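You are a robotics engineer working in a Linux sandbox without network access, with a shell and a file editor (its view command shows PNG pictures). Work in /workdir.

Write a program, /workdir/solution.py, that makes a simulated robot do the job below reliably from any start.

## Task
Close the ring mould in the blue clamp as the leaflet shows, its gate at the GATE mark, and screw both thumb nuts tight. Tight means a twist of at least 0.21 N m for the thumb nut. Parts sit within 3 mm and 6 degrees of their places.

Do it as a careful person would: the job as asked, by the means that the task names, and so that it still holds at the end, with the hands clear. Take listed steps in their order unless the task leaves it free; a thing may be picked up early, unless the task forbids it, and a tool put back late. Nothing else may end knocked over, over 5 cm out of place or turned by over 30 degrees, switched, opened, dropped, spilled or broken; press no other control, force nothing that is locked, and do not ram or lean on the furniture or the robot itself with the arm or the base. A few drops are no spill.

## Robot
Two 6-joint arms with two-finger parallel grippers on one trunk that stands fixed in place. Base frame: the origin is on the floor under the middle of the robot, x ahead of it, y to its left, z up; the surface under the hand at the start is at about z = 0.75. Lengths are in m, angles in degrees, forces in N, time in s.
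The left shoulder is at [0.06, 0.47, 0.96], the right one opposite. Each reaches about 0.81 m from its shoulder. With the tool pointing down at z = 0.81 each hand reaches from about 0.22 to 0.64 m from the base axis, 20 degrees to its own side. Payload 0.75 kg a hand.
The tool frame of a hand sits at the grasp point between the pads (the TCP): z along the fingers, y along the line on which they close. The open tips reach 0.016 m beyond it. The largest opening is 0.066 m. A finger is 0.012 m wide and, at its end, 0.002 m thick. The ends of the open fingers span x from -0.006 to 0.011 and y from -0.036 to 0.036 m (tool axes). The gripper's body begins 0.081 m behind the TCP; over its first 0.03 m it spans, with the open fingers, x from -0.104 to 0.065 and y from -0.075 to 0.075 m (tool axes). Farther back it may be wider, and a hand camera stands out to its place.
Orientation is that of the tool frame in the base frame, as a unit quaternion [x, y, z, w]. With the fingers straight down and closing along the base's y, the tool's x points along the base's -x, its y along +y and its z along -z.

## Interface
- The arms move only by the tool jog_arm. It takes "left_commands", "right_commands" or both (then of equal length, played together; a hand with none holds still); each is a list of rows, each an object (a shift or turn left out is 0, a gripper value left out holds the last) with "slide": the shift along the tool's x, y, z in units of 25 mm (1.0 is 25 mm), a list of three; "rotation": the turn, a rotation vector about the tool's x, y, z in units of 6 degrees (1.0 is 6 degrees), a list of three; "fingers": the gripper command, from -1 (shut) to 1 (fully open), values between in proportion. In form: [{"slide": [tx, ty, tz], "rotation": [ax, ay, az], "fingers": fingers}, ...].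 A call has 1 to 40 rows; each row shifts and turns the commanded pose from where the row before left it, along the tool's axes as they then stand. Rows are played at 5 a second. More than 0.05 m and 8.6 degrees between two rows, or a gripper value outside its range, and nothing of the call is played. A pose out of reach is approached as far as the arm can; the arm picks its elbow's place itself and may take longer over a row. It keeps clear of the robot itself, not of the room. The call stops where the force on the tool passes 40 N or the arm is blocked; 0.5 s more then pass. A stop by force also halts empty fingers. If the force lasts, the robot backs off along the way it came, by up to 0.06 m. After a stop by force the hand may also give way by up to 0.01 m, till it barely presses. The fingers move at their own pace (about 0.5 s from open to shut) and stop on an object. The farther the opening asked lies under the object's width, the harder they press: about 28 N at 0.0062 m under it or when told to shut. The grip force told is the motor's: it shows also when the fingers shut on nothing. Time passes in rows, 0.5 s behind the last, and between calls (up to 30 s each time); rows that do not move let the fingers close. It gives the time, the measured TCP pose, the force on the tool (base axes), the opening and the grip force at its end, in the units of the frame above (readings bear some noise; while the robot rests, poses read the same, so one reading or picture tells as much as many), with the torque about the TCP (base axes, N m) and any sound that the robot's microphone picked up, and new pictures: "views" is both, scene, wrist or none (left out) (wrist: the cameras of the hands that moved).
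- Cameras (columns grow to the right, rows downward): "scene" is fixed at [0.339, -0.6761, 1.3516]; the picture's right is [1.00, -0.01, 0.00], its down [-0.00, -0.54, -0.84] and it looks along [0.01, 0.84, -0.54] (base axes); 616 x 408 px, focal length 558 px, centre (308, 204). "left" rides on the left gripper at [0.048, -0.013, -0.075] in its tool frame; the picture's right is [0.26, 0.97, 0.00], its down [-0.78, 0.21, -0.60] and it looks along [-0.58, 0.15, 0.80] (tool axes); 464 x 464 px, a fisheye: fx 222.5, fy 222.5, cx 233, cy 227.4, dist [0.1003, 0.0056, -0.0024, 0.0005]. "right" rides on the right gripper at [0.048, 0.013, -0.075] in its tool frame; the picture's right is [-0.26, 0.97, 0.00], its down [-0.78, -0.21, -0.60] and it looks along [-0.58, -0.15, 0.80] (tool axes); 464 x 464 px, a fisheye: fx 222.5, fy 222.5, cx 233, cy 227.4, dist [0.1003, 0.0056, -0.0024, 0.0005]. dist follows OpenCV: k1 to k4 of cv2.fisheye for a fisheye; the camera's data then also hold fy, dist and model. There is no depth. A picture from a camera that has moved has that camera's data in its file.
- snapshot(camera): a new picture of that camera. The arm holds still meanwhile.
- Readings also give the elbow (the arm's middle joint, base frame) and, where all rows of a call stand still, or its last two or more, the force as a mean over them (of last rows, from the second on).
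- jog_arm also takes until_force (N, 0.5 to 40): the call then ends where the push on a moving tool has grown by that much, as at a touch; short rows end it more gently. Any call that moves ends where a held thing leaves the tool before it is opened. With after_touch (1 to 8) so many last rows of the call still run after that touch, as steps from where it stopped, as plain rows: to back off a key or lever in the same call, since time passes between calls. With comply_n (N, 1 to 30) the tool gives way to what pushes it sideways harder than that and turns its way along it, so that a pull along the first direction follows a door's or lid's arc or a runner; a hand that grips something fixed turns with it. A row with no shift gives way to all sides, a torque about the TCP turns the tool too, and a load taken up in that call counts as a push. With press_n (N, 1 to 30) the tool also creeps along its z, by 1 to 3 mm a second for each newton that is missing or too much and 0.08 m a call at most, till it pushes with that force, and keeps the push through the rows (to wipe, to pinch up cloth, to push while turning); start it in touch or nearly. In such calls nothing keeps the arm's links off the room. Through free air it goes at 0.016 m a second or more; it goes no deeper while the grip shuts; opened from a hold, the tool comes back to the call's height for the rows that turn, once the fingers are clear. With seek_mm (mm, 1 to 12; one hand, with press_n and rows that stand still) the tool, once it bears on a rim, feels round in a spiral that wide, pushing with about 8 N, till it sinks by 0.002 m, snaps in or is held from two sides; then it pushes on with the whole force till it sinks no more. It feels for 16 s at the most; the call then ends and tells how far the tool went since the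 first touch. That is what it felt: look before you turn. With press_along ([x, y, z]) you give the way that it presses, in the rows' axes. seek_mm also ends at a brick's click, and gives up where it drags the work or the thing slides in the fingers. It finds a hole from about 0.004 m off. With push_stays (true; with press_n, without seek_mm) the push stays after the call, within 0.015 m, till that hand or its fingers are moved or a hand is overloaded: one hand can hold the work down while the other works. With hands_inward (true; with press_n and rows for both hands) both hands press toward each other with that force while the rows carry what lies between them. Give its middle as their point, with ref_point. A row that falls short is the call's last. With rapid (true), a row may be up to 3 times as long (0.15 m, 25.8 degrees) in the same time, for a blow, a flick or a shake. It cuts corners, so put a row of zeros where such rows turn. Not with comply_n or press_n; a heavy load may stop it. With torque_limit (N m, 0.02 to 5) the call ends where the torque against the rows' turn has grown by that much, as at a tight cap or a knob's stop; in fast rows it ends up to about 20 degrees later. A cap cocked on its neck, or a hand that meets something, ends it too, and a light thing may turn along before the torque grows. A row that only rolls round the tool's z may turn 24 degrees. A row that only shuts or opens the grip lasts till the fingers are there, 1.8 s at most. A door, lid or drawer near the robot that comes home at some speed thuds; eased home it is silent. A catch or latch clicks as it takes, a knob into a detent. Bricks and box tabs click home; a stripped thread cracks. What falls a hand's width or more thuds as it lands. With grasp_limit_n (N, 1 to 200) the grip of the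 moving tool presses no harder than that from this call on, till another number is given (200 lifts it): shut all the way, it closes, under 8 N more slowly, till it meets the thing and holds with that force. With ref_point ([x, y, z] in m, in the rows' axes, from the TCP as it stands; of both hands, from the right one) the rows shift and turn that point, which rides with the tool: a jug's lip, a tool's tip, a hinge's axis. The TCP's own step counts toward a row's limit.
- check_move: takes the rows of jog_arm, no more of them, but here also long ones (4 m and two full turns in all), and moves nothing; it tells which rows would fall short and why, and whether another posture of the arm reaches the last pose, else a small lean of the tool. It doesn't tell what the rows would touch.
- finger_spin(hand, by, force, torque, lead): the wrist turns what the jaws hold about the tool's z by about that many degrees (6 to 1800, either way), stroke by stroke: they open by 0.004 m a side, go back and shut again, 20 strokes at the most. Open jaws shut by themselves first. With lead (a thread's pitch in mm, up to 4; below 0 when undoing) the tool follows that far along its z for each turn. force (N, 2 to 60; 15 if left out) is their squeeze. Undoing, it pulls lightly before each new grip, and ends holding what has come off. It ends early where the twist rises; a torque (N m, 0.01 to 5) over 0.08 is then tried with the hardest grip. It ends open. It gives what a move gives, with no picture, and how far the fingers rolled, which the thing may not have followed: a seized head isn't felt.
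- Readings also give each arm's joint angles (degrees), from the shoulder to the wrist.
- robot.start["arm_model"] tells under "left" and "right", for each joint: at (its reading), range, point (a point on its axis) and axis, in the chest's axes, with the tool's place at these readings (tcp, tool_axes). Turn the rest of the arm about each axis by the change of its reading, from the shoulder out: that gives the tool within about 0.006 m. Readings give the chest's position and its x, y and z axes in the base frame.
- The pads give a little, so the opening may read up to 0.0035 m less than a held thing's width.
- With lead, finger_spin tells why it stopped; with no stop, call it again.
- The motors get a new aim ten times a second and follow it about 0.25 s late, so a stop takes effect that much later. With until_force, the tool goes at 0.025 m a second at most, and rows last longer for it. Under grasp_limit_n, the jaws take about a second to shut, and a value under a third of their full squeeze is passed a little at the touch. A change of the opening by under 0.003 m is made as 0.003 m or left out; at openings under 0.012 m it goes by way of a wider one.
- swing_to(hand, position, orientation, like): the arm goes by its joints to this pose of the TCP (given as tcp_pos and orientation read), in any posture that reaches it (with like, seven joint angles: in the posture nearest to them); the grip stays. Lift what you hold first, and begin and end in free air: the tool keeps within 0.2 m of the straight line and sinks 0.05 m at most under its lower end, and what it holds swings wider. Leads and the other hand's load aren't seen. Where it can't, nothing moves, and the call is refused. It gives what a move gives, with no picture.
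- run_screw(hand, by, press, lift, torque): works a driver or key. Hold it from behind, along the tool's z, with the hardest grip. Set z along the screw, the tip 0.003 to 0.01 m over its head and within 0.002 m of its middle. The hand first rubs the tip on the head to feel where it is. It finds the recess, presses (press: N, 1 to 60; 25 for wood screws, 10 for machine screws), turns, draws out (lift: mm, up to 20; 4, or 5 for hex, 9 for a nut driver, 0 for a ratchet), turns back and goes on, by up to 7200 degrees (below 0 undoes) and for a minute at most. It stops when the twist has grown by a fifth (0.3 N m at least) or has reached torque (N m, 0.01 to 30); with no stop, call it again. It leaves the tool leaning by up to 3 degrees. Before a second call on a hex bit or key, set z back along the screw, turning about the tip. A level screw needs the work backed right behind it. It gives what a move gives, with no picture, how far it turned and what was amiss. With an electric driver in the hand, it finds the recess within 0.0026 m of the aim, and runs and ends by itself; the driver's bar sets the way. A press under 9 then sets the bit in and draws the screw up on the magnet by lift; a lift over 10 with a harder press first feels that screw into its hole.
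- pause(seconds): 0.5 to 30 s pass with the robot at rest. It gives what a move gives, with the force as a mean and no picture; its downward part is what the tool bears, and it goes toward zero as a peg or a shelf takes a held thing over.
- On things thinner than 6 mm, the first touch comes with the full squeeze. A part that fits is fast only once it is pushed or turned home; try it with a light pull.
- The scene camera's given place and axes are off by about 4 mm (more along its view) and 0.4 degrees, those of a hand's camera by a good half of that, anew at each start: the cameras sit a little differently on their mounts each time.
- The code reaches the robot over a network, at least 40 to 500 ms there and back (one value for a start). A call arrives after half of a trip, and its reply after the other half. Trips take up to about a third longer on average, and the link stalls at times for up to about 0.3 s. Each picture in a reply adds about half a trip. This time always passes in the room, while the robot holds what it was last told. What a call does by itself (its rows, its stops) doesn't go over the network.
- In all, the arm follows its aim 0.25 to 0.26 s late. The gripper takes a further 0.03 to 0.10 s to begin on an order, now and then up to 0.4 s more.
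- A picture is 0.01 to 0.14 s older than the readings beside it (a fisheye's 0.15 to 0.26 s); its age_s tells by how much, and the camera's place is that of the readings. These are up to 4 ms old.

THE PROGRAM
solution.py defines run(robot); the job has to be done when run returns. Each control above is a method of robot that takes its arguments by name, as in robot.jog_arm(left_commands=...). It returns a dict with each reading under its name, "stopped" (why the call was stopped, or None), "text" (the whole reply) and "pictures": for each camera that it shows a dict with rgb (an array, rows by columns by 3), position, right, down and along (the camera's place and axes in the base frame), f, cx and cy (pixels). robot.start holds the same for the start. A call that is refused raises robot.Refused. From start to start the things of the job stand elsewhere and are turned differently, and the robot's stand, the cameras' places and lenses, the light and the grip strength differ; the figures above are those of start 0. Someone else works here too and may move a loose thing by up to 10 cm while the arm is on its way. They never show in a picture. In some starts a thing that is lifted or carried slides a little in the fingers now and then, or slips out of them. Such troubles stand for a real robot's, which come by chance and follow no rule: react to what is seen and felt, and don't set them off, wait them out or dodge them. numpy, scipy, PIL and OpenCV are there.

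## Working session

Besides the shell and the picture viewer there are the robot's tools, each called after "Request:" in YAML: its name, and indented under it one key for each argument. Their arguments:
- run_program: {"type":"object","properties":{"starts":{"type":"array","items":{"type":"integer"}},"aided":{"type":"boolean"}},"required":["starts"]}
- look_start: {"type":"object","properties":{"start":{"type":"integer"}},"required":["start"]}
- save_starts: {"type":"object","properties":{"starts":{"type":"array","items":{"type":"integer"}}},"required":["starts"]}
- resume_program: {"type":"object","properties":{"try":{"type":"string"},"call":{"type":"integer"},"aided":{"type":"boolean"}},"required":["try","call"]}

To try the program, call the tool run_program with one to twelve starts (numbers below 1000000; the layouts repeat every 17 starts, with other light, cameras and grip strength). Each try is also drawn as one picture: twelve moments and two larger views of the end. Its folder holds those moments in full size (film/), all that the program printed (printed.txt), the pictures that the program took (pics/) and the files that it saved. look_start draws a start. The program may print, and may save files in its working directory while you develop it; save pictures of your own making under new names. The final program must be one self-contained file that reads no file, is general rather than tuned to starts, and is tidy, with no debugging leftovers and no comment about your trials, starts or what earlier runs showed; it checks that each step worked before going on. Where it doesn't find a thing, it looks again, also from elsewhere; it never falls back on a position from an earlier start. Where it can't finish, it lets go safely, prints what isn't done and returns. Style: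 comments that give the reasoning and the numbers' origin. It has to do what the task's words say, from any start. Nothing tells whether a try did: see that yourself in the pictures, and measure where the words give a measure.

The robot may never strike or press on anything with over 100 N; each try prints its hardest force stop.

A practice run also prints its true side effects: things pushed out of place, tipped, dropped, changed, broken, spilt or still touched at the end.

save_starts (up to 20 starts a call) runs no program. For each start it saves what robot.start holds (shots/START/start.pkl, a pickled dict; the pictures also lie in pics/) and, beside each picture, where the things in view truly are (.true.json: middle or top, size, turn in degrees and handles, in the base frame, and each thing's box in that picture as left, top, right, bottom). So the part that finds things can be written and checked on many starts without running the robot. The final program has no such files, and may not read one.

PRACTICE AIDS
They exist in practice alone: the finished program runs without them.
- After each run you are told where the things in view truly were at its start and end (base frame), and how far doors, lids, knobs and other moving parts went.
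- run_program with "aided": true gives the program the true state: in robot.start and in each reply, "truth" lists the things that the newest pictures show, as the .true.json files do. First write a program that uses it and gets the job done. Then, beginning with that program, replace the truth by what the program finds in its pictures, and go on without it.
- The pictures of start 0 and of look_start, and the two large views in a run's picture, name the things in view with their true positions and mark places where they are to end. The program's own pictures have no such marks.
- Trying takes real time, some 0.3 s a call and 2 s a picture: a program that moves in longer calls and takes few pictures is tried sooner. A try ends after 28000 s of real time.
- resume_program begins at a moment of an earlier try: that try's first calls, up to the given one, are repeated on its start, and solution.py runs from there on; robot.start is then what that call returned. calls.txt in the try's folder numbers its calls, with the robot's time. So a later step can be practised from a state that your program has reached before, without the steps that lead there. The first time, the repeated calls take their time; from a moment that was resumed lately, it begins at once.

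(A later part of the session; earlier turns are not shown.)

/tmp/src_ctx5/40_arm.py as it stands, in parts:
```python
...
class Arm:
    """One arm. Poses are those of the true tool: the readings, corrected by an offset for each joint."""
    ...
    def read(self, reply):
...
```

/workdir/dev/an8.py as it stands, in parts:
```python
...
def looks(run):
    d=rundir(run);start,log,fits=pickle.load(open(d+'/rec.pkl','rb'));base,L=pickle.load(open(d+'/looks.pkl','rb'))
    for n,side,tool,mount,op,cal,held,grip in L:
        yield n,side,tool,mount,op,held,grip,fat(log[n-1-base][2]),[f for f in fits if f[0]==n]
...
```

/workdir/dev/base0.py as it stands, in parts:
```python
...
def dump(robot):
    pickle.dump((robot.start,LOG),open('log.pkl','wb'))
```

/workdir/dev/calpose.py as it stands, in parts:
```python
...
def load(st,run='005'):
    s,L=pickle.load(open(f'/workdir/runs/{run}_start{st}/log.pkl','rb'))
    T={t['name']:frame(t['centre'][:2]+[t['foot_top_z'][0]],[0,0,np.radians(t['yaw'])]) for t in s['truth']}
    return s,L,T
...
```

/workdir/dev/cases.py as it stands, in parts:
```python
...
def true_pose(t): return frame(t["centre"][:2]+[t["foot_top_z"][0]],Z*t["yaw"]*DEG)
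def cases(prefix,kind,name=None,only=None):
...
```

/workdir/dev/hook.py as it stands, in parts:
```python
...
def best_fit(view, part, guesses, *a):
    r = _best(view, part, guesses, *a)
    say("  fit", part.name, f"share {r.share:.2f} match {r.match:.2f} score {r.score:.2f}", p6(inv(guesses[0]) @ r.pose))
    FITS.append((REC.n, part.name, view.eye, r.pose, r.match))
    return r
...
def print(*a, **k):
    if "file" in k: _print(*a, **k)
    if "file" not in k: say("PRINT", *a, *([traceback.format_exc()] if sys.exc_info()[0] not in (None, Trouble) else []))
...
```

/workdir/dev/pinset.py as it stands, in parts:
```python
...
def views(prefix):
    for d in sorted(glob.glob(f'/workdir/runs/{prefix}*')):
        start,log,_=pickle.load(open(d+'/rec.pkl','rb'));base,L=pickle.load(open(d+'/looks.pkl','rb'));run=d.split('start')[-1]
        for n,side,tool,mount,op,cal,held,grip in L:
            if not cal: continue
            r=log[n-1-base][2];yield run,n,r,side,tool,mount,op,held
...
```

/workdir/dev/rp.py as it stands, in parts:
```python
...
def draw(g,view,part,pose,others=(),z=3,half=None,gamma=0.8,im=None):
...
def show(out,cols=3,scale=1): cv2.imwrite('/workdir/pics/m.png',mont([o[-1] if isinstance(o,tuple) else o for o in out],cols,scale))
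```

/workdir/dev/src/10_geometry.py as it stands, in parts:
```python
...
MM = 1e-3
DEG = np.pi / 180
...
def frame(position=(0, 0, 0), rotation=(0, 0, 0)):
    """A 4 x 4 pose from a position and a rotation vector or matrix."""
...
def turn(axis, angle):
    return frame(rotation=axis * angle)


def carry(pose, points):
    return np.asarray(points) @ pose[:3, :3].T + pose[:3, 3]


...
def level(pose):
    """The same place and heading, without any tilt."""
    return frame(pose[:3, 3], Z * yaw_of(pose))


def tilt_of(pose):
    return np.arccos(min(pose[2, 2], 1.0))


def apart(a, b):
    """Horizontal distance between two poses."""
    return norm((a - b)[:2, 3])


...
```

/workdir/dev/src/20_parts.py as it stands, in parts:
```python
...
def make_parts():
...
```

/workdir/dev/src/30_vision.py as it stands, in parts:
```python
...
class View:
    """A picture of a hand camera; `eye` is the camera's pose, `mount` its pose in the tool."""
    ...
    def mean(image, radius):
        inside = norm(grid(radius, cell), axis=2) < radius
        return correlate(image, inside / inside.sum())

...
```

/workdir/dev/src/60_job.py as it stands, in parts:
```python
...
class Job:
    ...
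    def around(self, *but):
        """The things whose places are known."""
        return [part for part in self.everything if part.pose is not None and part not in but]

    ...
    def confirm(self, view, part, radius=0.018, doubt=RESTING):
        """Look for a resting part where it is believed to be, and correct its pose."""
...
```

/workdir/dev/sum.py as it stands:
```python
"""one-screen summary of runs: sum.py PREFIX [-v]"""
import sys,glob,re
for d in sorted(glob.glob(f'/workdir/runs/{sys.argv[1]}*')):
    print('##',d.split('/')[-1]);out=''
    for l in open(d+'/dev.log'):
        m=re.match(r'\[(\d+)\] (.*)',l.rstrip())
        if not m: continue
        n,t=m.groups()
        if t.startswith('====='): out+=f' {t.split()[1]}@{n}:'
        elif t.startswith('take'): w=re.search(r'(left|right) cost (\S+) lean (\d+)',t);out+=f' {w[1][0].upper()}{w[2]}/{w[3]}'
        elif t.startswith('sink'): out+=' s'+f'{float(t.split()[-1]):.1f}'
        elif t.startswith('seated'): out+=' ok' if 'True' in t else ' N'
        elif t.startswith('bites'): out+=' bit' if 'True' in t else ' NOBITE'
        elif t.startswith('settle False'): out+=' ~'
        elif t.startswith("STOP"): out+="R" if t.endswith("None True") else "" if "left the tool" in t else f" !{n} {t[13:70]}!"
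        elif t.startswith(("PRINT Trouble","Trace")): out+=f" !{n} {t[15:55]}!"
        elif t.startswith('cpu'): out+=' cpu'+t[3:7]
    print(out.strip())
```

```bash
cd /workdir; python3 dev/sum.py 037; grep -h "PRINT" runs/037_start27/dev.log | head -3
```

```text
## 037_start24
0@0: 1@65: 2@65: L1.7/20 s0.5 ok 3@96: L0.9/10 s-1.4 ok 4@131: L1.1/10 s-0.9 ok 5@163: L1.5/20 s-0.2 ok 6@199: L4.1/20 s-0.7 ok 7@247: 8@247: L5.9/40 s30.9 s15.2 s15.1 s-0.1 ok 9@311: L2.9/20 s-2.9 ok 10@349: L1.8/10 s4.1 s4.1 s-2.2 ok 11@392: R0.4/10 s-0.7 L0.1/1 s5.0 s5.3 s0.7 bit ok 12@469: R0.2/0 s-0.4 L0.1/0 s5.5 s0.5 bit ok 13@538: 14@643: 15@800: ok ok cpu 62.
## 037_start25
0@0: 1@62: 2@81: L1.9/20RRRRRRRR ~RRRRRRRR ~ !105 the fingers aren't closed on the pink ha! N L1.9/20RRRRRR ~RRRRRRR ~ !158 the pink half has left the fingers! ok 3@166: L3.1/30 s8.7 s8.5 s-0.8 ok 4@217: L1.8/20 ~ s9.4 s6.4 s7.0 s-2.0 ok 5@286: R0.0/0 s-0.9 L0.5/0 s0.3 ok 6@349: L0.9/0 s-0.1 ok 7@384: 8@384: R1.2/10 s-0.0 L2.1/10 ~ s-0.1 ok 9@459: L2.8/20 s-4.1 ok 10@502: R1.2/0 s-2.8 L1.3/0 ~ s-2.2 ok 11@570: R0.1/0 s-0.4 L0.1/0 s2.1 bit ok 12@630: R0.1/0 s-0.4 L0.1/0 s1.1 bit ok 13@696: 14@793: 15@946: ok ok cpu 83.
## 037_start26
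0@0: 1@58: 2@99: L2.3/20 s0.7 ok 3@137: R0.2/0 s-3.0 L0.5/0 s2.5 N !202 the locating pin isn't seen in its place! N !268 not found: locating pin! N !316 not found: locating pin! N !364 not found: locating pin! N !412 not found: locating pin! !412  recent call last):! cpu 63.
## 037_start27
0@0: 1@68: 2@68: L2.0/20 s0.4 ok 3@104: L2.8/30 s-2.1 ok 4@138: R0.3/0 s-0.0 L0.5/0 s-1.4 ok 5@199: R0.2/0 s-0.9 L0.5/1 s0.1 ok 6@256: L2.3/30 s9.9 s-0.0 ok 7@302: 8@302: !305 there is no way to take the pressure pla! N !321 there is no way to take the pressure pla! N !337 there is no way to take the pressure pla! N !353 there is no way to take the pressure pla! N !368 there is no way to take the pressure pla! !368  recent call last):! cpu 63.
## 037_start29
0@0: 1@62: 2@101: L2.7/10 s0.6 ok 3@133: L1.9/20 s-0.4 ok 4@168: L2.9/30 ~ s-1.7 ok 5@208: R0.1/0 s-1.3 L0.5/0 s-0.6 ok 6@272: L0.6/0 s0.6 ok 7@305: 8@305: R1.3/10 s-0.5 L2.1/10 s-0.3 ok 9@374: R1.4/0 !381 the spacer isn't where it was seen! N R1.4/0 s-2.3 L1.2/0 s3.8 s-4.5 ok 10@467: L3.6/30 s20.6 s20.5 s20.5 s-1.8 ok 11@529: R0.2/0 s-0.0 L0.1/0 s1.1 bit ok 12@592: R0.2/0 s-0.8 L0.1/0 s1.1 bit ok 13@658: 14@756: 15@886: ok ok cpu 107
## 037_start30
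0@0: 1@59: 2@80: L2.0/20 s1.1 ok 3@112: L0.5/0 s9.7 s9.5 s6.5 s2.7 N !172 the locating pin isn't seen in its place! N !220 not found: locating pin! N !268 not found: locating pin! N !316 not found: locating pin! N !363 not found: locating pin! !363  recent call last):! cpu 58.
## 037_start31
0@0: 1@63: 2@86: L1.6/20 s0.8 ok 3@120: L0.6/0 s-2.1 ok 4@151: L0.6/0 s-1.1 ok 5@186: L0.7/10 s0.1 ok 6@223: L0.7/0 s10.0 s-0.3 ok 7@270: 8@270: L4.5/30 !288 the pressure plate has left the fingers! N L4.3/30 s15.2 s0.2 ok 9@348: L1.8/10 s19.5 s-2.0 ok 10@405: L1.4/0 s-2.3 ok 11@438: L0.2/0 s1.0 NOBITE s0.6 bit ok 12@492: R0.4/10 s-1.0 L0.1/0 s4.8 s4.4 s0.2 bit ok 13@566: 14@660: 15@799: ok ok cpu 80.
## 037_start32
0@0: 1@64: 2@64: L1.7/20 s0.2 ok 3@97: L1.5/10 s3.4 ok 4@140: L1.0/10 s-1.8 ok 5@173: L2.2/20 s-0.2 ok 6@207: L0.8/0 s7.1 s7.1 s10.8 s10.6 s9.4 s10.7 s10.6 s10.8 !289 the yellow half doesn't go in! s1.3 N L1.0/0 s10.8 s6.9 s10.6 s10.5 s10.1 s11.1 s11.2 s11.2 !404 the yellow half doesn't go in! s1.3 N L1.0/0 s9.8 s7.0 s10.7 s7.1 s7.0 s10.7 s10.9 s10.7 !517 the yellow half doesn't go in! s1.5 N L1.0/0 s6.2 s6.9 s11.2 s5.4 s4.2 s4.3 s4.2 s4.2 s10.5 s12.9 s10.8 s11.1 !638 the yellow half doesn't go in! !642 the yellow half has left the fingers! !642  recent call last):! cpu 66.
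## 037_start33
0@0: 1@59: 2@77: L1.7/20 s0.4 ok 3@107: L1.6/20 ~ s-2.0 ok 4@147: L0.8/10 s8.2 s-2.2 ok 5@185: L2.5/30 s-0.1 ok 6@229: L0.7/0 s-0.2 ok 7@263: 8@263: R1.7/10 ~ s0.5 L2.3/11 s-0.5 ok 9@338: L1.9/10 s-5.0 ok 10@373: L3.2/30 s20.6 s20.6 s20.7 s-2.3 ok 11@440: R0.1/0 s-0.0 L0.1/1 s0.4 bit ok 12@504: R0.1/0 s-0.1 L0.1/0 s5.5 s0.8 bit ok 13@570: ~ 14@676: 15@810: ok ok cpu 62.
## 037_start34
0@0: 1@59: 2@59: L1.8/20 s0.3 ok 3@93: L0.8/10 s-0.7 ok 4@124: L1.2/10 ~ s-0.9 ok 5@171: L1.5/20 ~ s8.2 s0.2 ok 6@218: L0.9/0 s0.1 ok 7@256: 8@256: R1.3/10 s0.9 L2.2/10 !306 the pressure plate has left the fingers! N L2.2/10 s-0.6 ok 9@356: L3.2/20 s-3.9 ok 10@397: L2.2/10 s-2.8 ok 11@436: R0.1/0 s-0.4 L0.1/1 s1.3 bit ok 12@504: R0.1/0 s0.2 L0.1/0 s1.5 bit ok 13@561: 14@653: 15@804: ok ok cpu 60.
[305] PRINT Trouble: there is no way to take the pressure plate to its place
[321] PRINT Trouble: there is no way to take the pressure plate to its place
[337] PRINT Trouble: there is no way to take the pressure plate to its place
```

```bash
cd /workdir; cat > dev/tr2.py <<'E'
"""held part vs base by call (truth), with dev.log lines: tr2.py RUN a b NAME BASE"""
import sys,pickle,glob,re,numpy as np
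d=sorted(glob.glob(f'/workdir/runs/{sys.argv[1]}*'))[-1];s,log,f=pickle.load(open(d+'/rec.pkl','rb'));base=pickle.load(open(d+'/looks.pkl','rb'))[0]
L={}
for l in open(d+'/dev.log'):
    m=re.match(r'\[(\d+)\] (.*)',l)
    if m and not re.match(r'line|  fit search|  fit clamp|  fit pink|fingers',m[2]): L.setdefault(int(m[1]),[]).append(re.sub(r'share \S+ | +(?= )','',m[2]).replace('locating ','')[:80])
for n in range(int(sys.argv[2]),int(sys.argv[3])+1):
    name,k,r=log[n-1-base];T=r.get('truth') or [];tcp=np.array(r['left_tcp_pos'])
    B=[t for t in T if sys.argv[5] in t['name']];P=[t for t in T if sys.argv[4] in t['name']]
    if not B or not P: print(n,'-',*L.get(n,[]));continue
    B=B[0];P=min(P,key=lambda t:np.linalg.norm(t['centre']-tcp));a=np.radians(B['yaw']);v=(np.array(P['centre'])-B['centre'])*1e3
    print(n,f"({np.cos(a)*v[0]+np.sin(a)*v[1]:.1f},{-np.sin(a)*v[0]+np.cos(a)*v[1]:.1f},{P['centre'][2]*1e3:.0f}) t{P['tilt']} dz{(tcp[2]-P['centre'][2])*1e3:.0f} F{r['left_ft_force'][2]:.0f}",*L.get(n,[]))
E
python3 dev/tr2.py 037_start32 112 138 locating pink; python3 dev/tr2.py 037_start26 180 198 locating pink
```

```text
112 (-223.5,75.8,766) t2 dz19 F1
113 (-223.5,75.8,790) t2 dz18 F-2
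114 (-223.5,75.8,858) t2 dz19 F-2
115 (-21.8,-21.3,859) t2 dz17 F-1
116 (-15.8,-21.5,859) t1 dz17 F0
117 (-13.9,-25.5,813) t1 dz17 F2
118 (-13.9,-25.5,812) t1 dz17 F2  fit pin match 0.78 score 0.62 [ 1.46 0.4 -2.77 0.22 2.54 0.11]
119 (-13.9,-25.5,801) t1 dz17 F1
120 (-14.8,-23.5,800) t1 dz17 F-2
121 (-14.9,-24.5,801) t1 dz17 F-2
122 (-14.9,-24.5,802) t1 dz17 F-1 settle True [ 0.19 -0.23 0.31]
123 (-14.9,-25.5,802) t1 dz17 F-1  fit pin match 0.89 score 0.63 [-1.38 -0.54 -3.37 -0.5 -6.6 0.06]
124 (-15.0,-28.5,796) t7 dz16 F1
125 (-17.0,-28.4,796) t7 dz16 F-3
126 (-16.0,-27.5,798) t7 dz16 F-2
127 (-16.0,-27.5,798) t7 dz16 F-2 settle True [ 0.39 -0.67 -0.03]
128 (-17.0,-28.4,796) t7 dz16 F2
129 (-17.0,-27.4,793) t7 dz16 F2
130 (-16.0,-27.5,790) t7 dz16 F3
131 (-16.0,-27.5,790) t7 dz16 F7
132 (-17.0,-27.4,789) t7 dz16 F13 sink left 3.38
133 (-17.0,-27.4,790) t7 dz16 F1
134 (-9.7,-19.7,784) t89 dz22 F0
135 (-9.7,-19.7,784) t89 dz56 F-3
136 (-9.7,-19.7,784) t89 dz56 F-3  fit pin match 0.50 score 0.50 [ 0.95 0.85 0.01 -0.37 0.3 0.01]  fit pin match 0.50 score 0.50 [ 0.94 0.55 0.04 -0.23 0.26 0.01]
137 (-9.7,-19.7,784) t89 dz76 F-3
138 (-9.7,-19.7,784) t89 dz82 F-2
180 (-13.8,-25.3,813) t0 dz17 F1
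181 (-13.8,-25.3,813) t0 dz16 F2  fit pin match 0.84 score 0.69 [ 1.8 0.59 -1.46 0.64 1.3 0.13]
182 (-13.9,-24.3,801) t0 dz16 F1 settle True [ 0.36 -0.72 0.36]
183 (-13.8,-25.3,800) t0 dz16 F2  fit pin match 0.82 score 0.66 [-0.93 -0.8 -5.19 -1.06 -2.11 0.06]
184 (-15.0,-23.4,799) t2 dz16 F0 settle True [ 0.59 0.17 -0.07]
185 (-15.0,-23.4,796) t2 dz17 F2
186 (-16.1,-22.5,794) t2 dz17 F1
187 (-16.1,-22.5,792) t2 dz16 F1
188 (-16.0,-23.5,790) t2 dz16 F1
189 (-16.0,-23.5,790) t2 dz16 F4
190 (-16.0,-23.5,789) t2 dz17 F10 sink left 2.55
191 (-16.0,-23.5,790) t2 dz16 F2
192 (-10.8,-26.0,786) t28 dz20 F-0
193 (-10.8,-26.0,786) t28 dz53 F-3
194 (-10.8,-26.0,786) t28 dz53 F-3  fit pin match 0.25 score 0.21 [-0.33 0.38 0.04 -0.14 -0.12 -0. ]  fit pin match 0.17 score 0.18 [-1.07 -0.44 0.02 0.16 -0.38 0. ]
195 (-10.8,-26.0,786) t28 dz75 F-2
196 (-10.8,-26.0,786) t28 dz77 F-2
197 (-10.8,-26.0,786) t28 dz70 F1
198 (-10.8,-26.0,786) t28 dz70 F1  fit pin match 0.50 score 0.30 [-0.27 0.71 0.04 -0.25 -0.09 0. ]  fit pin match 0.17 score 0.19 [-0.36 -1.64 -0.04 0.6 -0.12 0. ]
```

```bash
cd /workdir/dev; cat > c1.py <<'E'
"""slides in the hand, from truth: change of (part centre - tcp) in tool axes between calls while carried in free air"""
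from cases import *
for d in sorted(glob.glob('/workdir/runs/03[457]*')):
    s,log,f=pickle.load(open(d+'/rec.pkl','rb'));out=[]
    for side in 'left','right':
        last=None
        for n,(name,k,r) in enumerate(log,1):
            if r.get(side+'_finger_force',0)<8 or not r.get('truth'): last=None;continue
            tool=frame(r[side+'_tcp_pos'],Rotation.from_quat(r[side+'_orientation']).as_matrix())
            t=min(r['truth'],key=lambda t:norm(t['centre']-tool[:3,3]))
            if norm(t['centre']-tool[:3,3])>0.05 or 'clamp' in t['name']: last=None;continue
            p=carry(inv(tool),t['centre'])/MM
            if last and last[0]==t['name'] and abs(p[2]-last[1][2])>2.4 and abs(r[side+'_ft_force'][2])<40 and tool[2,3]>last[2]-0.01 or last and last[0]==t['name'] and abs(p[2]-last[1][2])>3.5:
                if not ('nut' in t['name'] and n>500 and t['centre'][2]<0.84): out.append(f"{n}{side[0]} {t['name'].split()[-1] if 'half' not in t['name'] else t['name'].split()[0]} {(p-last[1]).round().astype(int)} t{last[3]}>{t['tilt']} F{r[side+'_ft_force'][2]:.0f} dz{(tool[2,3]-last[2])*1e3:.0f}")
            last=(t['name'],p,tool[2,3],t['tilt'])
    print(d[-11:],'; '.join(out))
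E
python3 c1.py
```

```text
034_start12 
034_start18 
035_start19 417r nut [ 3  1 16] t0>0 F-3 dz16
035_start20 75l pink [4 4 5] t1>1 F-2 dz-0; 151l pin [ 3 -1 -3] t0>1 F-1 dz4; 301l plate [-3 -5  3] t1>11 F-1 dz149; 338l plate [ 2  3 -3] t0>1 F-2 dz0; 347l plate [-3 -6  3] t1>10 F-5 dz149; 427l spacer [-11  -1 -10] t1>6 F-2 dz2; 266r plate [-3  0  3] t1>1 F-2 dz3
035_start21 579r plate [-1  6  4] t0>2 F-3 dz-3
035_start22 96l pink [ 4 -3  5] t1>0 F-0 dz-3; 128l pin [8 5 4] t0>1 F-1 dz4; 163l pin [-2  1  3] t1>1 F0 dz5; 240l yellow [1 0 3] t1>1 F-3 dz72; 247l yellow [ 0 -1  5] t1>1 F-3 dz1
035_start23 84l pink [ 4  1 -4] t1>19 F-3 dz136; 125l pink [-2 -3  7] t1>0 F-2 dz5; 398l spacer [ 4  3 -4] t1>1 F-1 dz5
035_start24 145l pin [2 0 2] t1>2 F-1 dz4
035_start25 145l pin [-4  3  4] t0>1 F-2 dz9
035_start26 
035_start27 
035_start28 239l yellow [0 0 5] t1>2 F-1 dz1
037_start24 272l plate [ 3 -1  2] t2>1 F-2 dz18
037_start25 182l pin [-7  2  4] t3>2 F-2 dz6
037_start26 
037_start27 
037_start29 
037_start30 
037_start31 288l plate [15 -2 20] t0>0 F-0 dz25; 289l plate [-7  4 -6] t0>0 F-3 dz-9
037_start32 191l core [-5 -2 -4] t1>1 F-2 dz11; 559l yellow [ 0 -2  3] t0>0 F-3 dz74; 560l yellow [-8 -4  8] t0>1 F-1 dz2; 619l yellow [0 1 3] t1>0 F-3 dz1
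037_start33 
037_start34 192l core [-1  4 -3] t1>1 F-1 dz-2; 331l plate [ 4  4 -3] t0>1 F-2 dz0; 375l spacer [ 1 -2 -3] t0>0 F-2 dz1; 416l spacer [-2 -7  5] t0>0 F-0 dz8
```

```bash
cd /workdir/dev; cat > truearm.py <<'E'
from cases import *
def arms(d):
    """calibrated arms of a run, with the waist offset corrected from truth (clamp at checkpoint 0)"""
    s,log,f=pickle.load(open(d+'/rec.pkl','rb'));ck=pickle.load(open(d+'/ck_0.pkl','rb'));A={}
    for k,side in enumerate(('left','right')):
        a=A[side]=Arm(SimpleNamespace(start=s),side);a.offset=ck['arms'][k]['offset'].copy()
        part=4 if k else 0;name='fittings board' if k else 'mould clamp'
        t=[t for _,_,r in log[:ck['n']] for t in r.get('truth') or [] if t['name']==name][-1]
        u,v=(np.array(p[:2])-a.shoulder[:2] for p in (ck['parts'][part][0][:3,3],t['centre']))
        a.turn=np.arctan2(u[0]*v[1]-u[1]*v[0],u@v);a.offset[0]+=a.turn
    return A,log
E
cat > c1.py <<'E'
from truearm import *
for d in sorted(glob.glob('/workdir/runs/03[57]*')):
    A,log=arms(d);out=[]
    for side in 'left','right':
        last=None
        for n,(name,k,r) in enumerate(log,1):
            if r.get(side+'_finger_force',0)<8 or not r.get('truth'): last=None;continue
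            A[side].read(r);tool=A[side].tool
            t=min(r['truth'],key=lambda t:norm(t['centre']-tool[:3,3]))
            if norm(t['centre']-tool[:3,3])>0.05 or 'clamp' in t['name']: last=None;continue
            p=carry(inv(tool),t['centre'])/MM
            if last and last[0]==t['name'] and norm(p-last[1])>2.8:
                if not ('nut' in t['name'] and n>500 and t['centre'][2]<0.84): out.append(f"{n}{side[0]} {t['name'].split()[-1] if 'half' not in t['name'] else t['name'].split()[0]} {(p-last[1]).round().astype(int)} F{r[side+'_ft_force'][2]:.0f} dz{(tool[2,3]-last[2])*1e3:.0f}")
            last=(t['name'],p,tool[2,3],t['tilt'])
    print(d[-11:],'; '.join(out))
E
python3 c1.py
```

```text
035_start19 417r nut [ 3  0 16] F-3 dz16
035_start20 75l pink [-6  1  2] F-2 dz-4; 108l pin [ 3 -1 -3] F-1 dz7; 151l pin [ 2 -1 -3] F-1 dz4; 182l core [ 2 -3 -4] F-2 dz6; 301l plate [-2  1  1] F-1 dz148; 427l spacer [ 3 -3 -3] F-2 dz5; 533l nut [ 4  1 -2] F-0 dz1; 570l nut [ 1  3 -2] F0 dz2; 266r plate [-3  2  3] F-2 dz3
035_start21 579r plate [ 1 -6  4] F-3 dz-3
035_start22 96l pink [4 4 2] F-0 dz-5; 128l pin [-1  3  1] F-1 dz4; 208l core [0 3 1] F-2 dz7; 241l yellow [ 0  7 -1] F-1 dz-1; 247l yellow [0 0 5] F-3 dz1; 309l plate [-2 -2  1] F-1 dz4; 356l plate [-3 -2  1] F-1 dz-3
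035_start23 76l pink [-4  0  0] F-1 dz-3; 84l pink [-3  6  1] F-3 dz140; 125l pink [ 4 -7  2] F-2 dz-1; 157l pin [-2 -2 -1] F-1 dz5; 186l pin [ 0 -3 -1] F-0 dz5; 248l yellow [ 5 -5  1] F-2 dz2; 310l plate [-4 -5 -2] F-0 dz-2; 353l spacer [-7 -1 -2] F-0 dz3; 398l spacer [-1  4  0] F-1 dz8; 491l nut [ 8  4 -1] F2 dz-1; 511l nut [-5 -5 -1] F-2 dz1; 284r plate [ 0  0 -4] F-1 dz5
035_start24 145l pin [0 2 2] F-1 dz3; 208l yellow [4 3 0] F-2 dz-3
035_start25 
035_start26 
035_start27 
035_start28 239l yellow [0 0 5] F-1 dz1
037_start24 222l yellow [3 4 1] F-3 dz1; 331l spacer [4 0 2] F-1 dz-4; 464l nut [-3  0  0] F2 dz-0
037_start25 364l yellow [-5  2 -1] F-0 dz6; 479l spacer [-4  2 -1] F-2 dz4
037_start26 
037_start27 
037_start29 114l pink [-7  2  0] F0 dz4; 287l yellow [ 0 -4  0] F-1 dz-2; 352l plate [0 5 1] F-3 dz-1; 327r plate [-3 -1 -1] F-2 dz4; 416r spacer [3 4 0] F0 dz1
037_start30 94l pink [-7 -1 -1] F-1 dz2; 126l pin [3 3 2] F-1 dz-2
037_start31 288l plate [15 -3 20] F-0 dz25; 289l plate [-7  4 -6] F-3 dz-9; 322l plate [-1 -3  0] F-2 dz11; 471l nut [3 0 0] F2 dz-0; 487l nut [3 0 0] F3 dz-1
037_start32 115l pin [ 4 -2  0] F-1 dz1; 191l core [-3  2  1] F-2 dz15; 449l yellow [-3  0  1] F0 dz2; 560l yellow [-3  0  7] F-1 dz2; 619l yellow [0 0 3] F-3 dz1
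037_start33 91l pink [2 2 2] F-1 dz-4; 207l core [ 1 -3  0] F-2 dz3; 245l yellow [ 1 -3  0] F-1 dz-2; 353l spacer [-4  1  0] F0 dz6; 499l nut [3 1 0] F0 dz-0
037_start34 75l pink [-6 -3 -2] F-0 dz-0; 234l yellow [-8  0 -1] F-1 dz2; 331l plate [-1  7  0] F-2 dz4; 375l spacer [3 2 1] F-2 dz3; 416l spacer [ 9 -5  1] F-0 dz4; 499l nut [-8 -6 -1] F1 dz-0
```

```bash
cd /workdir/dev; cat > gripset.py <<'E'
from truearm import *
def gripcases(prefix,name=None):
    for d in sorted(glob.glob(f'/workdir/runs/{prefix}*')):
        A,log=arms(d);last=None
        for c in cases(d.split('/')[-1],'feel_grip',name):
            if not c.truth: continue
            a=A[c.arm.side];W=frame(a.shoulder)@turn(Z,-a.turn)@frame(-a.shoulder)
            t=min(c.truth,key=lambda t:norm(t['centre']-c.arm.tool[:3,3]));c.t=t
            c.centre=carry(W,t['centre']);c.first=last is None or c.n-last[0]>14 or last[1]!=c.part.name;last=(c.n,c.part.name)
            yield c
def err(c,pose):
    h=level(c.arm.tool);return (carry(pose,[0,0,c.part.height/2])-c.centre)@h[:3,:3]/MM
if __name__=='__main__':
    R={}
    for c in gripcases('03[57]'):
        if c.first: R.setdefault(c.part.name,[]).append(np.r_[err(c,c.part.pose),c.t['tilt']])
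    for k,v in R.items():
        v=np.array(v);print(k,len(v),'mean',v.mean(0),'std',v.std(0),'big',[r.round(1).tolist() for r in v if norm(r[[0,2]]-np.median(v,0)[[0,2]])>2.8])
E
python3 gripset.py
```

```text
pink half 23 mean [0.99 0.21 0.94 1.  ] std [1.99 2.17 0.64 1.32] big [[4.7, -2.0, 0.6, 1.0], [-2.7, 1.5, 1.0, 1.0], [-3.2, 0.6, 1.7, 1.0], [4.7, 2.8, 2.5, 5.0], [4.2, 2.9, 0.6, 1.0]]
locating pin 40 mean [ 0.05  0.01 -0.18  0.65] std [2.62 1.13 1.1  0.61] big [[-3.7, 0.2, -2.8, 1.0], [-3.5, -0.6, -2.0, 1.0], [2.5, 0.4, -1.0, 1.0], [3.7, 0.1, 0.1, 1.0], [4.8, 0.9, -2.2, 1.0], [5.3, 1.5, -1.6, 0.0], [4.4, 0.0, -0.6, 0.0], [-4.1, -2.0, 0.2, 0.0], [3.9, -0.6, 1.5, 2.0], [1.9, 2.4, 1.5, 1.0], [-4.1, 1.2, 2.0, 0.0], [3.4, -0.3, 0.3, 0.0], [3.8, -0.7, 1.0, 1.0], [3.3, 0.7, 0.6, 1.0], [-3.7, 1.2, 0.9, 2.0], [-3.4, -1.7, 0.6, 1.0]]
brass core 19 mean [-0.65 -0.12 -0.13  0.63] std [2.02 1.21 0.77 0.48] big [[-4.4, -0.8, -1.5, 1.0], [2.4, 1.8, 0.2, 1.0], [4.5, 0.7, -0.4, 1.0], [2.2, 0.8, 1.6, 0.0]]
yellow half 23 mean [0.06 0.09 1.82 1.  ] std [1.64 1.79 2.41 1.59] big [[-1.0, -0.7, 6.2, 0.0], [-0.1, 0.3, 11.5, 2.0], [5.1, 3.2, 1.2, 1.0]]
pressure plate 24 mean [-0.14  0.21  0.44  0.54] std [2.3  1.55 1.16 0.5 ] big [[-5.0, 0.7, 4.3, 1.0], [3.9, 0.1, 0.9, 1.0], [4.1, 0.3, 0.8, 0.0], [-0.4, 0.9, -2.3, 0.0], [5.2, 0.2, 0.8, 1.0]]
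spacer 27 mean [-0.15  0.29 -0.48  0.52] std [2.4  1.74 1.06 0.5 ] big [[4.1, 1.0, 0.7, 0.0], [3.3, 3.3, -1.3, 1.0], [5.3, 1.2, -1.8, 0.0], [-2.7, 0.4, -1.6, 1.0], [-5.1, 0.3, -0.8, 1.0], [-4.7, -2.6, 0.6, 0.0]]
thumb nut 40 mean [0.18 0.32 0.49 0.5 ] std [2.41 0.73 0.96 0.74] big [[-2.6, 0.2, 1.7, 0.0], [-3.8, 0.2, 0.1, 1.0], [3.2, 0.8, 1.5, 1.0], [3.0, 0.9, 1.8, 0.0], [5.1, -0.1, -0.2, 0.0], [4.4, -0.8, 0.1, 0.0], [-0.3, -0.4, -2.4, 1.0], [2.2, 0.6, -1.4, 1.0], [2.6, 0.5, -1.0, 1.0], [4.5, 1.5, 1.5, 0.0], [-3.1, -0.4, 0.5, 0.0], [-2.8, -0.3, 0.4, 1.0], [-3.8, 0.7, -0.4, 0.0], [-4.8, 0.9, 0.7, 1.0], [3.1, -0.1, 0.7, 0.0], [-3.0, -0.3, 1.5, 1.0]]
```

```bash
cd /workdir/dev; cat > c2.py <<'E'
from gripset import *
import copy
name=sys.argv[1];C=[]
for c in gripcases('03[57]',name):
    job=c.job;clamp=job.parts.clamp
    if c.arm.side!='left' or apart(c.part.pose,clamp.pose)>0.07 or not c.first or c.t['tilt']>1: continue
    if not job.confirm(c.view,clamp): continue
    tc=[t for t in c.all if t['name']=='mould clamp'][0];T=level(clamp.pose)@inv(true_pose(tc));T[2,3]=0
    true=carry(T,c.t['centre'])
    others=[copy.copy(p) for p in job.around(c.part)];part=copy.copy(c.part);c.view.held=part
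    C.append((c.run,c.n,c.view,part,others,c.arm.tool,true))
pickle.dump([(r,n,v.picture,v.tool,v.mount,v.opening,p.pose,[(o.name,o.pose) for o in os_],true) for r,n,v,p,os_,tool,true in C],open(f'/tmp/grip_{name}.pkl','wb'))
E
python3 c2.py locating; cat > c3.py <<'E'
from cases import *
def load(name):
    C=[]
    for r,n,pic,tool,mount,op,pose,os_,true in pickle.load(open(f'/tmp/grip_{name}.pkl','rb')):
        def mk(nm,pose):
            E=[p for e in vars(make_parts()).values() for p in (e if isinstance(e,list) else [e])];p=[p for p in E if nm in p.name][0];p.pose=pose;return p
        part=mk(name,pose);C.append((r,n,View(pic,tool,mount,op,part),part,[mk(*o) for o in os_],tool,true))
    return C
def rep(C,label,fn):
    E=[]
    for r,n,view,part,others,tool,true in C:
        pose=fn(view,part,others,tool);E.append(np.r_[(pose[:3,3]-true+[0,0,part.height/2])@level(tool)[:3,:3]/MM,tilt_of(pose)/DEG])
    E=np.array(E);print(label,len(E),'mean',E.mean(0),'std',E.std(0),'max',abs(E).max(0));return E
if __name__=='__main__':
    C=load(sys.argv[1]);rep(C,'prior',lambda v,p,o,t:p.pose)
    for doubt in (2,.4,2,1,3,1),(2,.4,.3,.5,1,1),(1,.3,.3,.3,.5,1),(.5,.2,.3,.3,.5,1):
        rep(C,doubt,lambda v,p,o,t:best_fit(v,p,[p.pose],doubt,o,frame(p.pose[:3,3]+[0,0,.013])@level(t)).pose)
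    T=[]
    for r,n,view,part,others,tool,true in C[::2][:16]:
        im=draw(g,view,part,frame(true-[0,0,part.height/2]),others,5,95);cv2.putText(im,f'{r}:{n}',(3,14),0,.5,(0,255,255),1);T.append(im)
    show(T,8)
E
python3 c3.py locating
```

```text
prior 33 mean [ 0.29  0.08 -0.24  0.31] std [1.02 0.57 1.14 0.17] max [2.93 1.37 2.81 0.88]
(2, 0.4, 2, 1, 3, 1) 33 mean [-1.4  -0.24 -1.16  0.36] std [1.78 0.61 2.61 0.23] max [7.65 1.93 8.48 0.89]
(2, 0.4, 0.3, 0.5, 1, 1) 33 mean [-1.05 -0.17 -0.61  0.33] std [1.3  0.62 1.39 0.26] max [7.24 1.88 4.83 0.98]
(1, 0.3, 0.3, 0.3, 0.5, 1) 33 mean [-0.96 -0.15 -0.55  0.3 ] std [1.37 0.65 1.34 0.19] max [6.68 1.84 4.43 0.88]
(0.5, 0.2, 0.3, 0.3, 0.5, 1) 33 mean [-0.99 -0.16 -0.61  0.29] std [1.31 0.64 1.31 0.18] max [6.14 1.86 3.98 0.88]
```

View /workdir/pics/m.png

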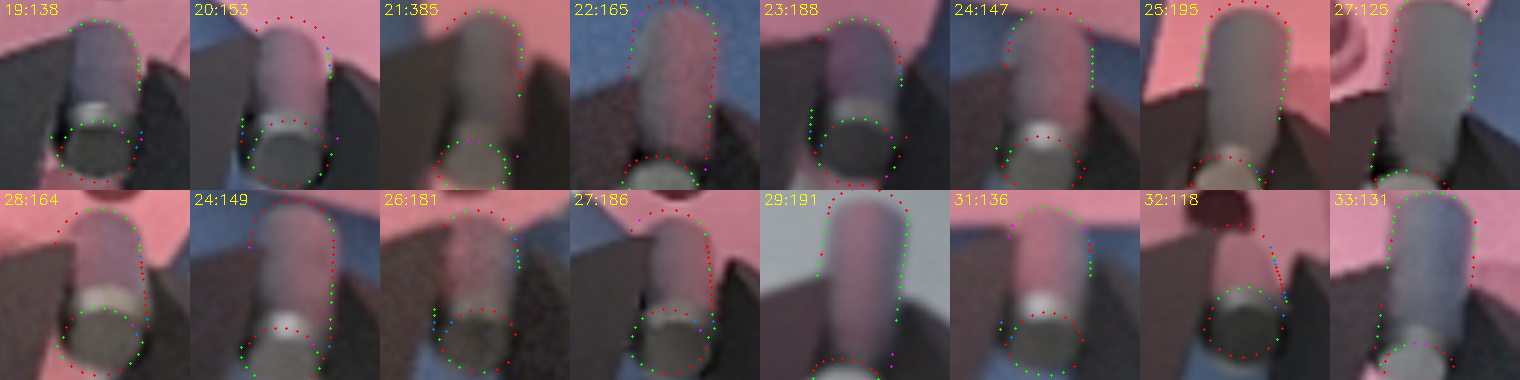

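```bash
cd /workdir; ls; ls dev dev/src; wc -l dev/src/*
```

```text
dev
layouts.py
pics
runs
shots
solution.py
start0
dev:
70_steps.draft
a1.py
an1.py
an10.py
an11.py
an2.py
an3.py
an4.py
an5.py
an6.py
an7.py
an8.py
an9.py
b1.py
b10.py
b11.py
b2.py
b3.py
b4.py
b5.py
b6.py
b7.py
b8.py
b9.py
base0.py
build.sh
c1.py
c2.py
c3.py
cal.py
calfing.py
calpose.py
cases.py
core0.py
ed.py
evalplan.py
evalpull.py
evalshow.py
evalspot.py
exp.py
exp_ik.py
exp_nut.py
exp_nut2.py
exp_survey.py
exp_trunk.py
fing.pkl
follow.pkl
gripset.py
hook.py
inhand.py
kin0.py
lg.sh
mkcases.py
mont.py
old_arm.py
pinset.py
plan_view.py
poses.pkl
re.sh
rp.py
src
sum.py
tr.py
tr2.py
truearm.py

dev/src:
10_geometry.py
20_parts.py
30_vision.py
40_arm.py
50_plan.py
60_job.py
70_steps.py
  175 dev/src/10_geometry.py
   99 dev/src/20_parts.py
  273 dev/src/30_vision.py
  184 dev/src/40_arm.py
  165 dev/src/50_plan.py
  424 dev/src/60_job.py
  227 dev/src/70_steps.py
 1547 total
```

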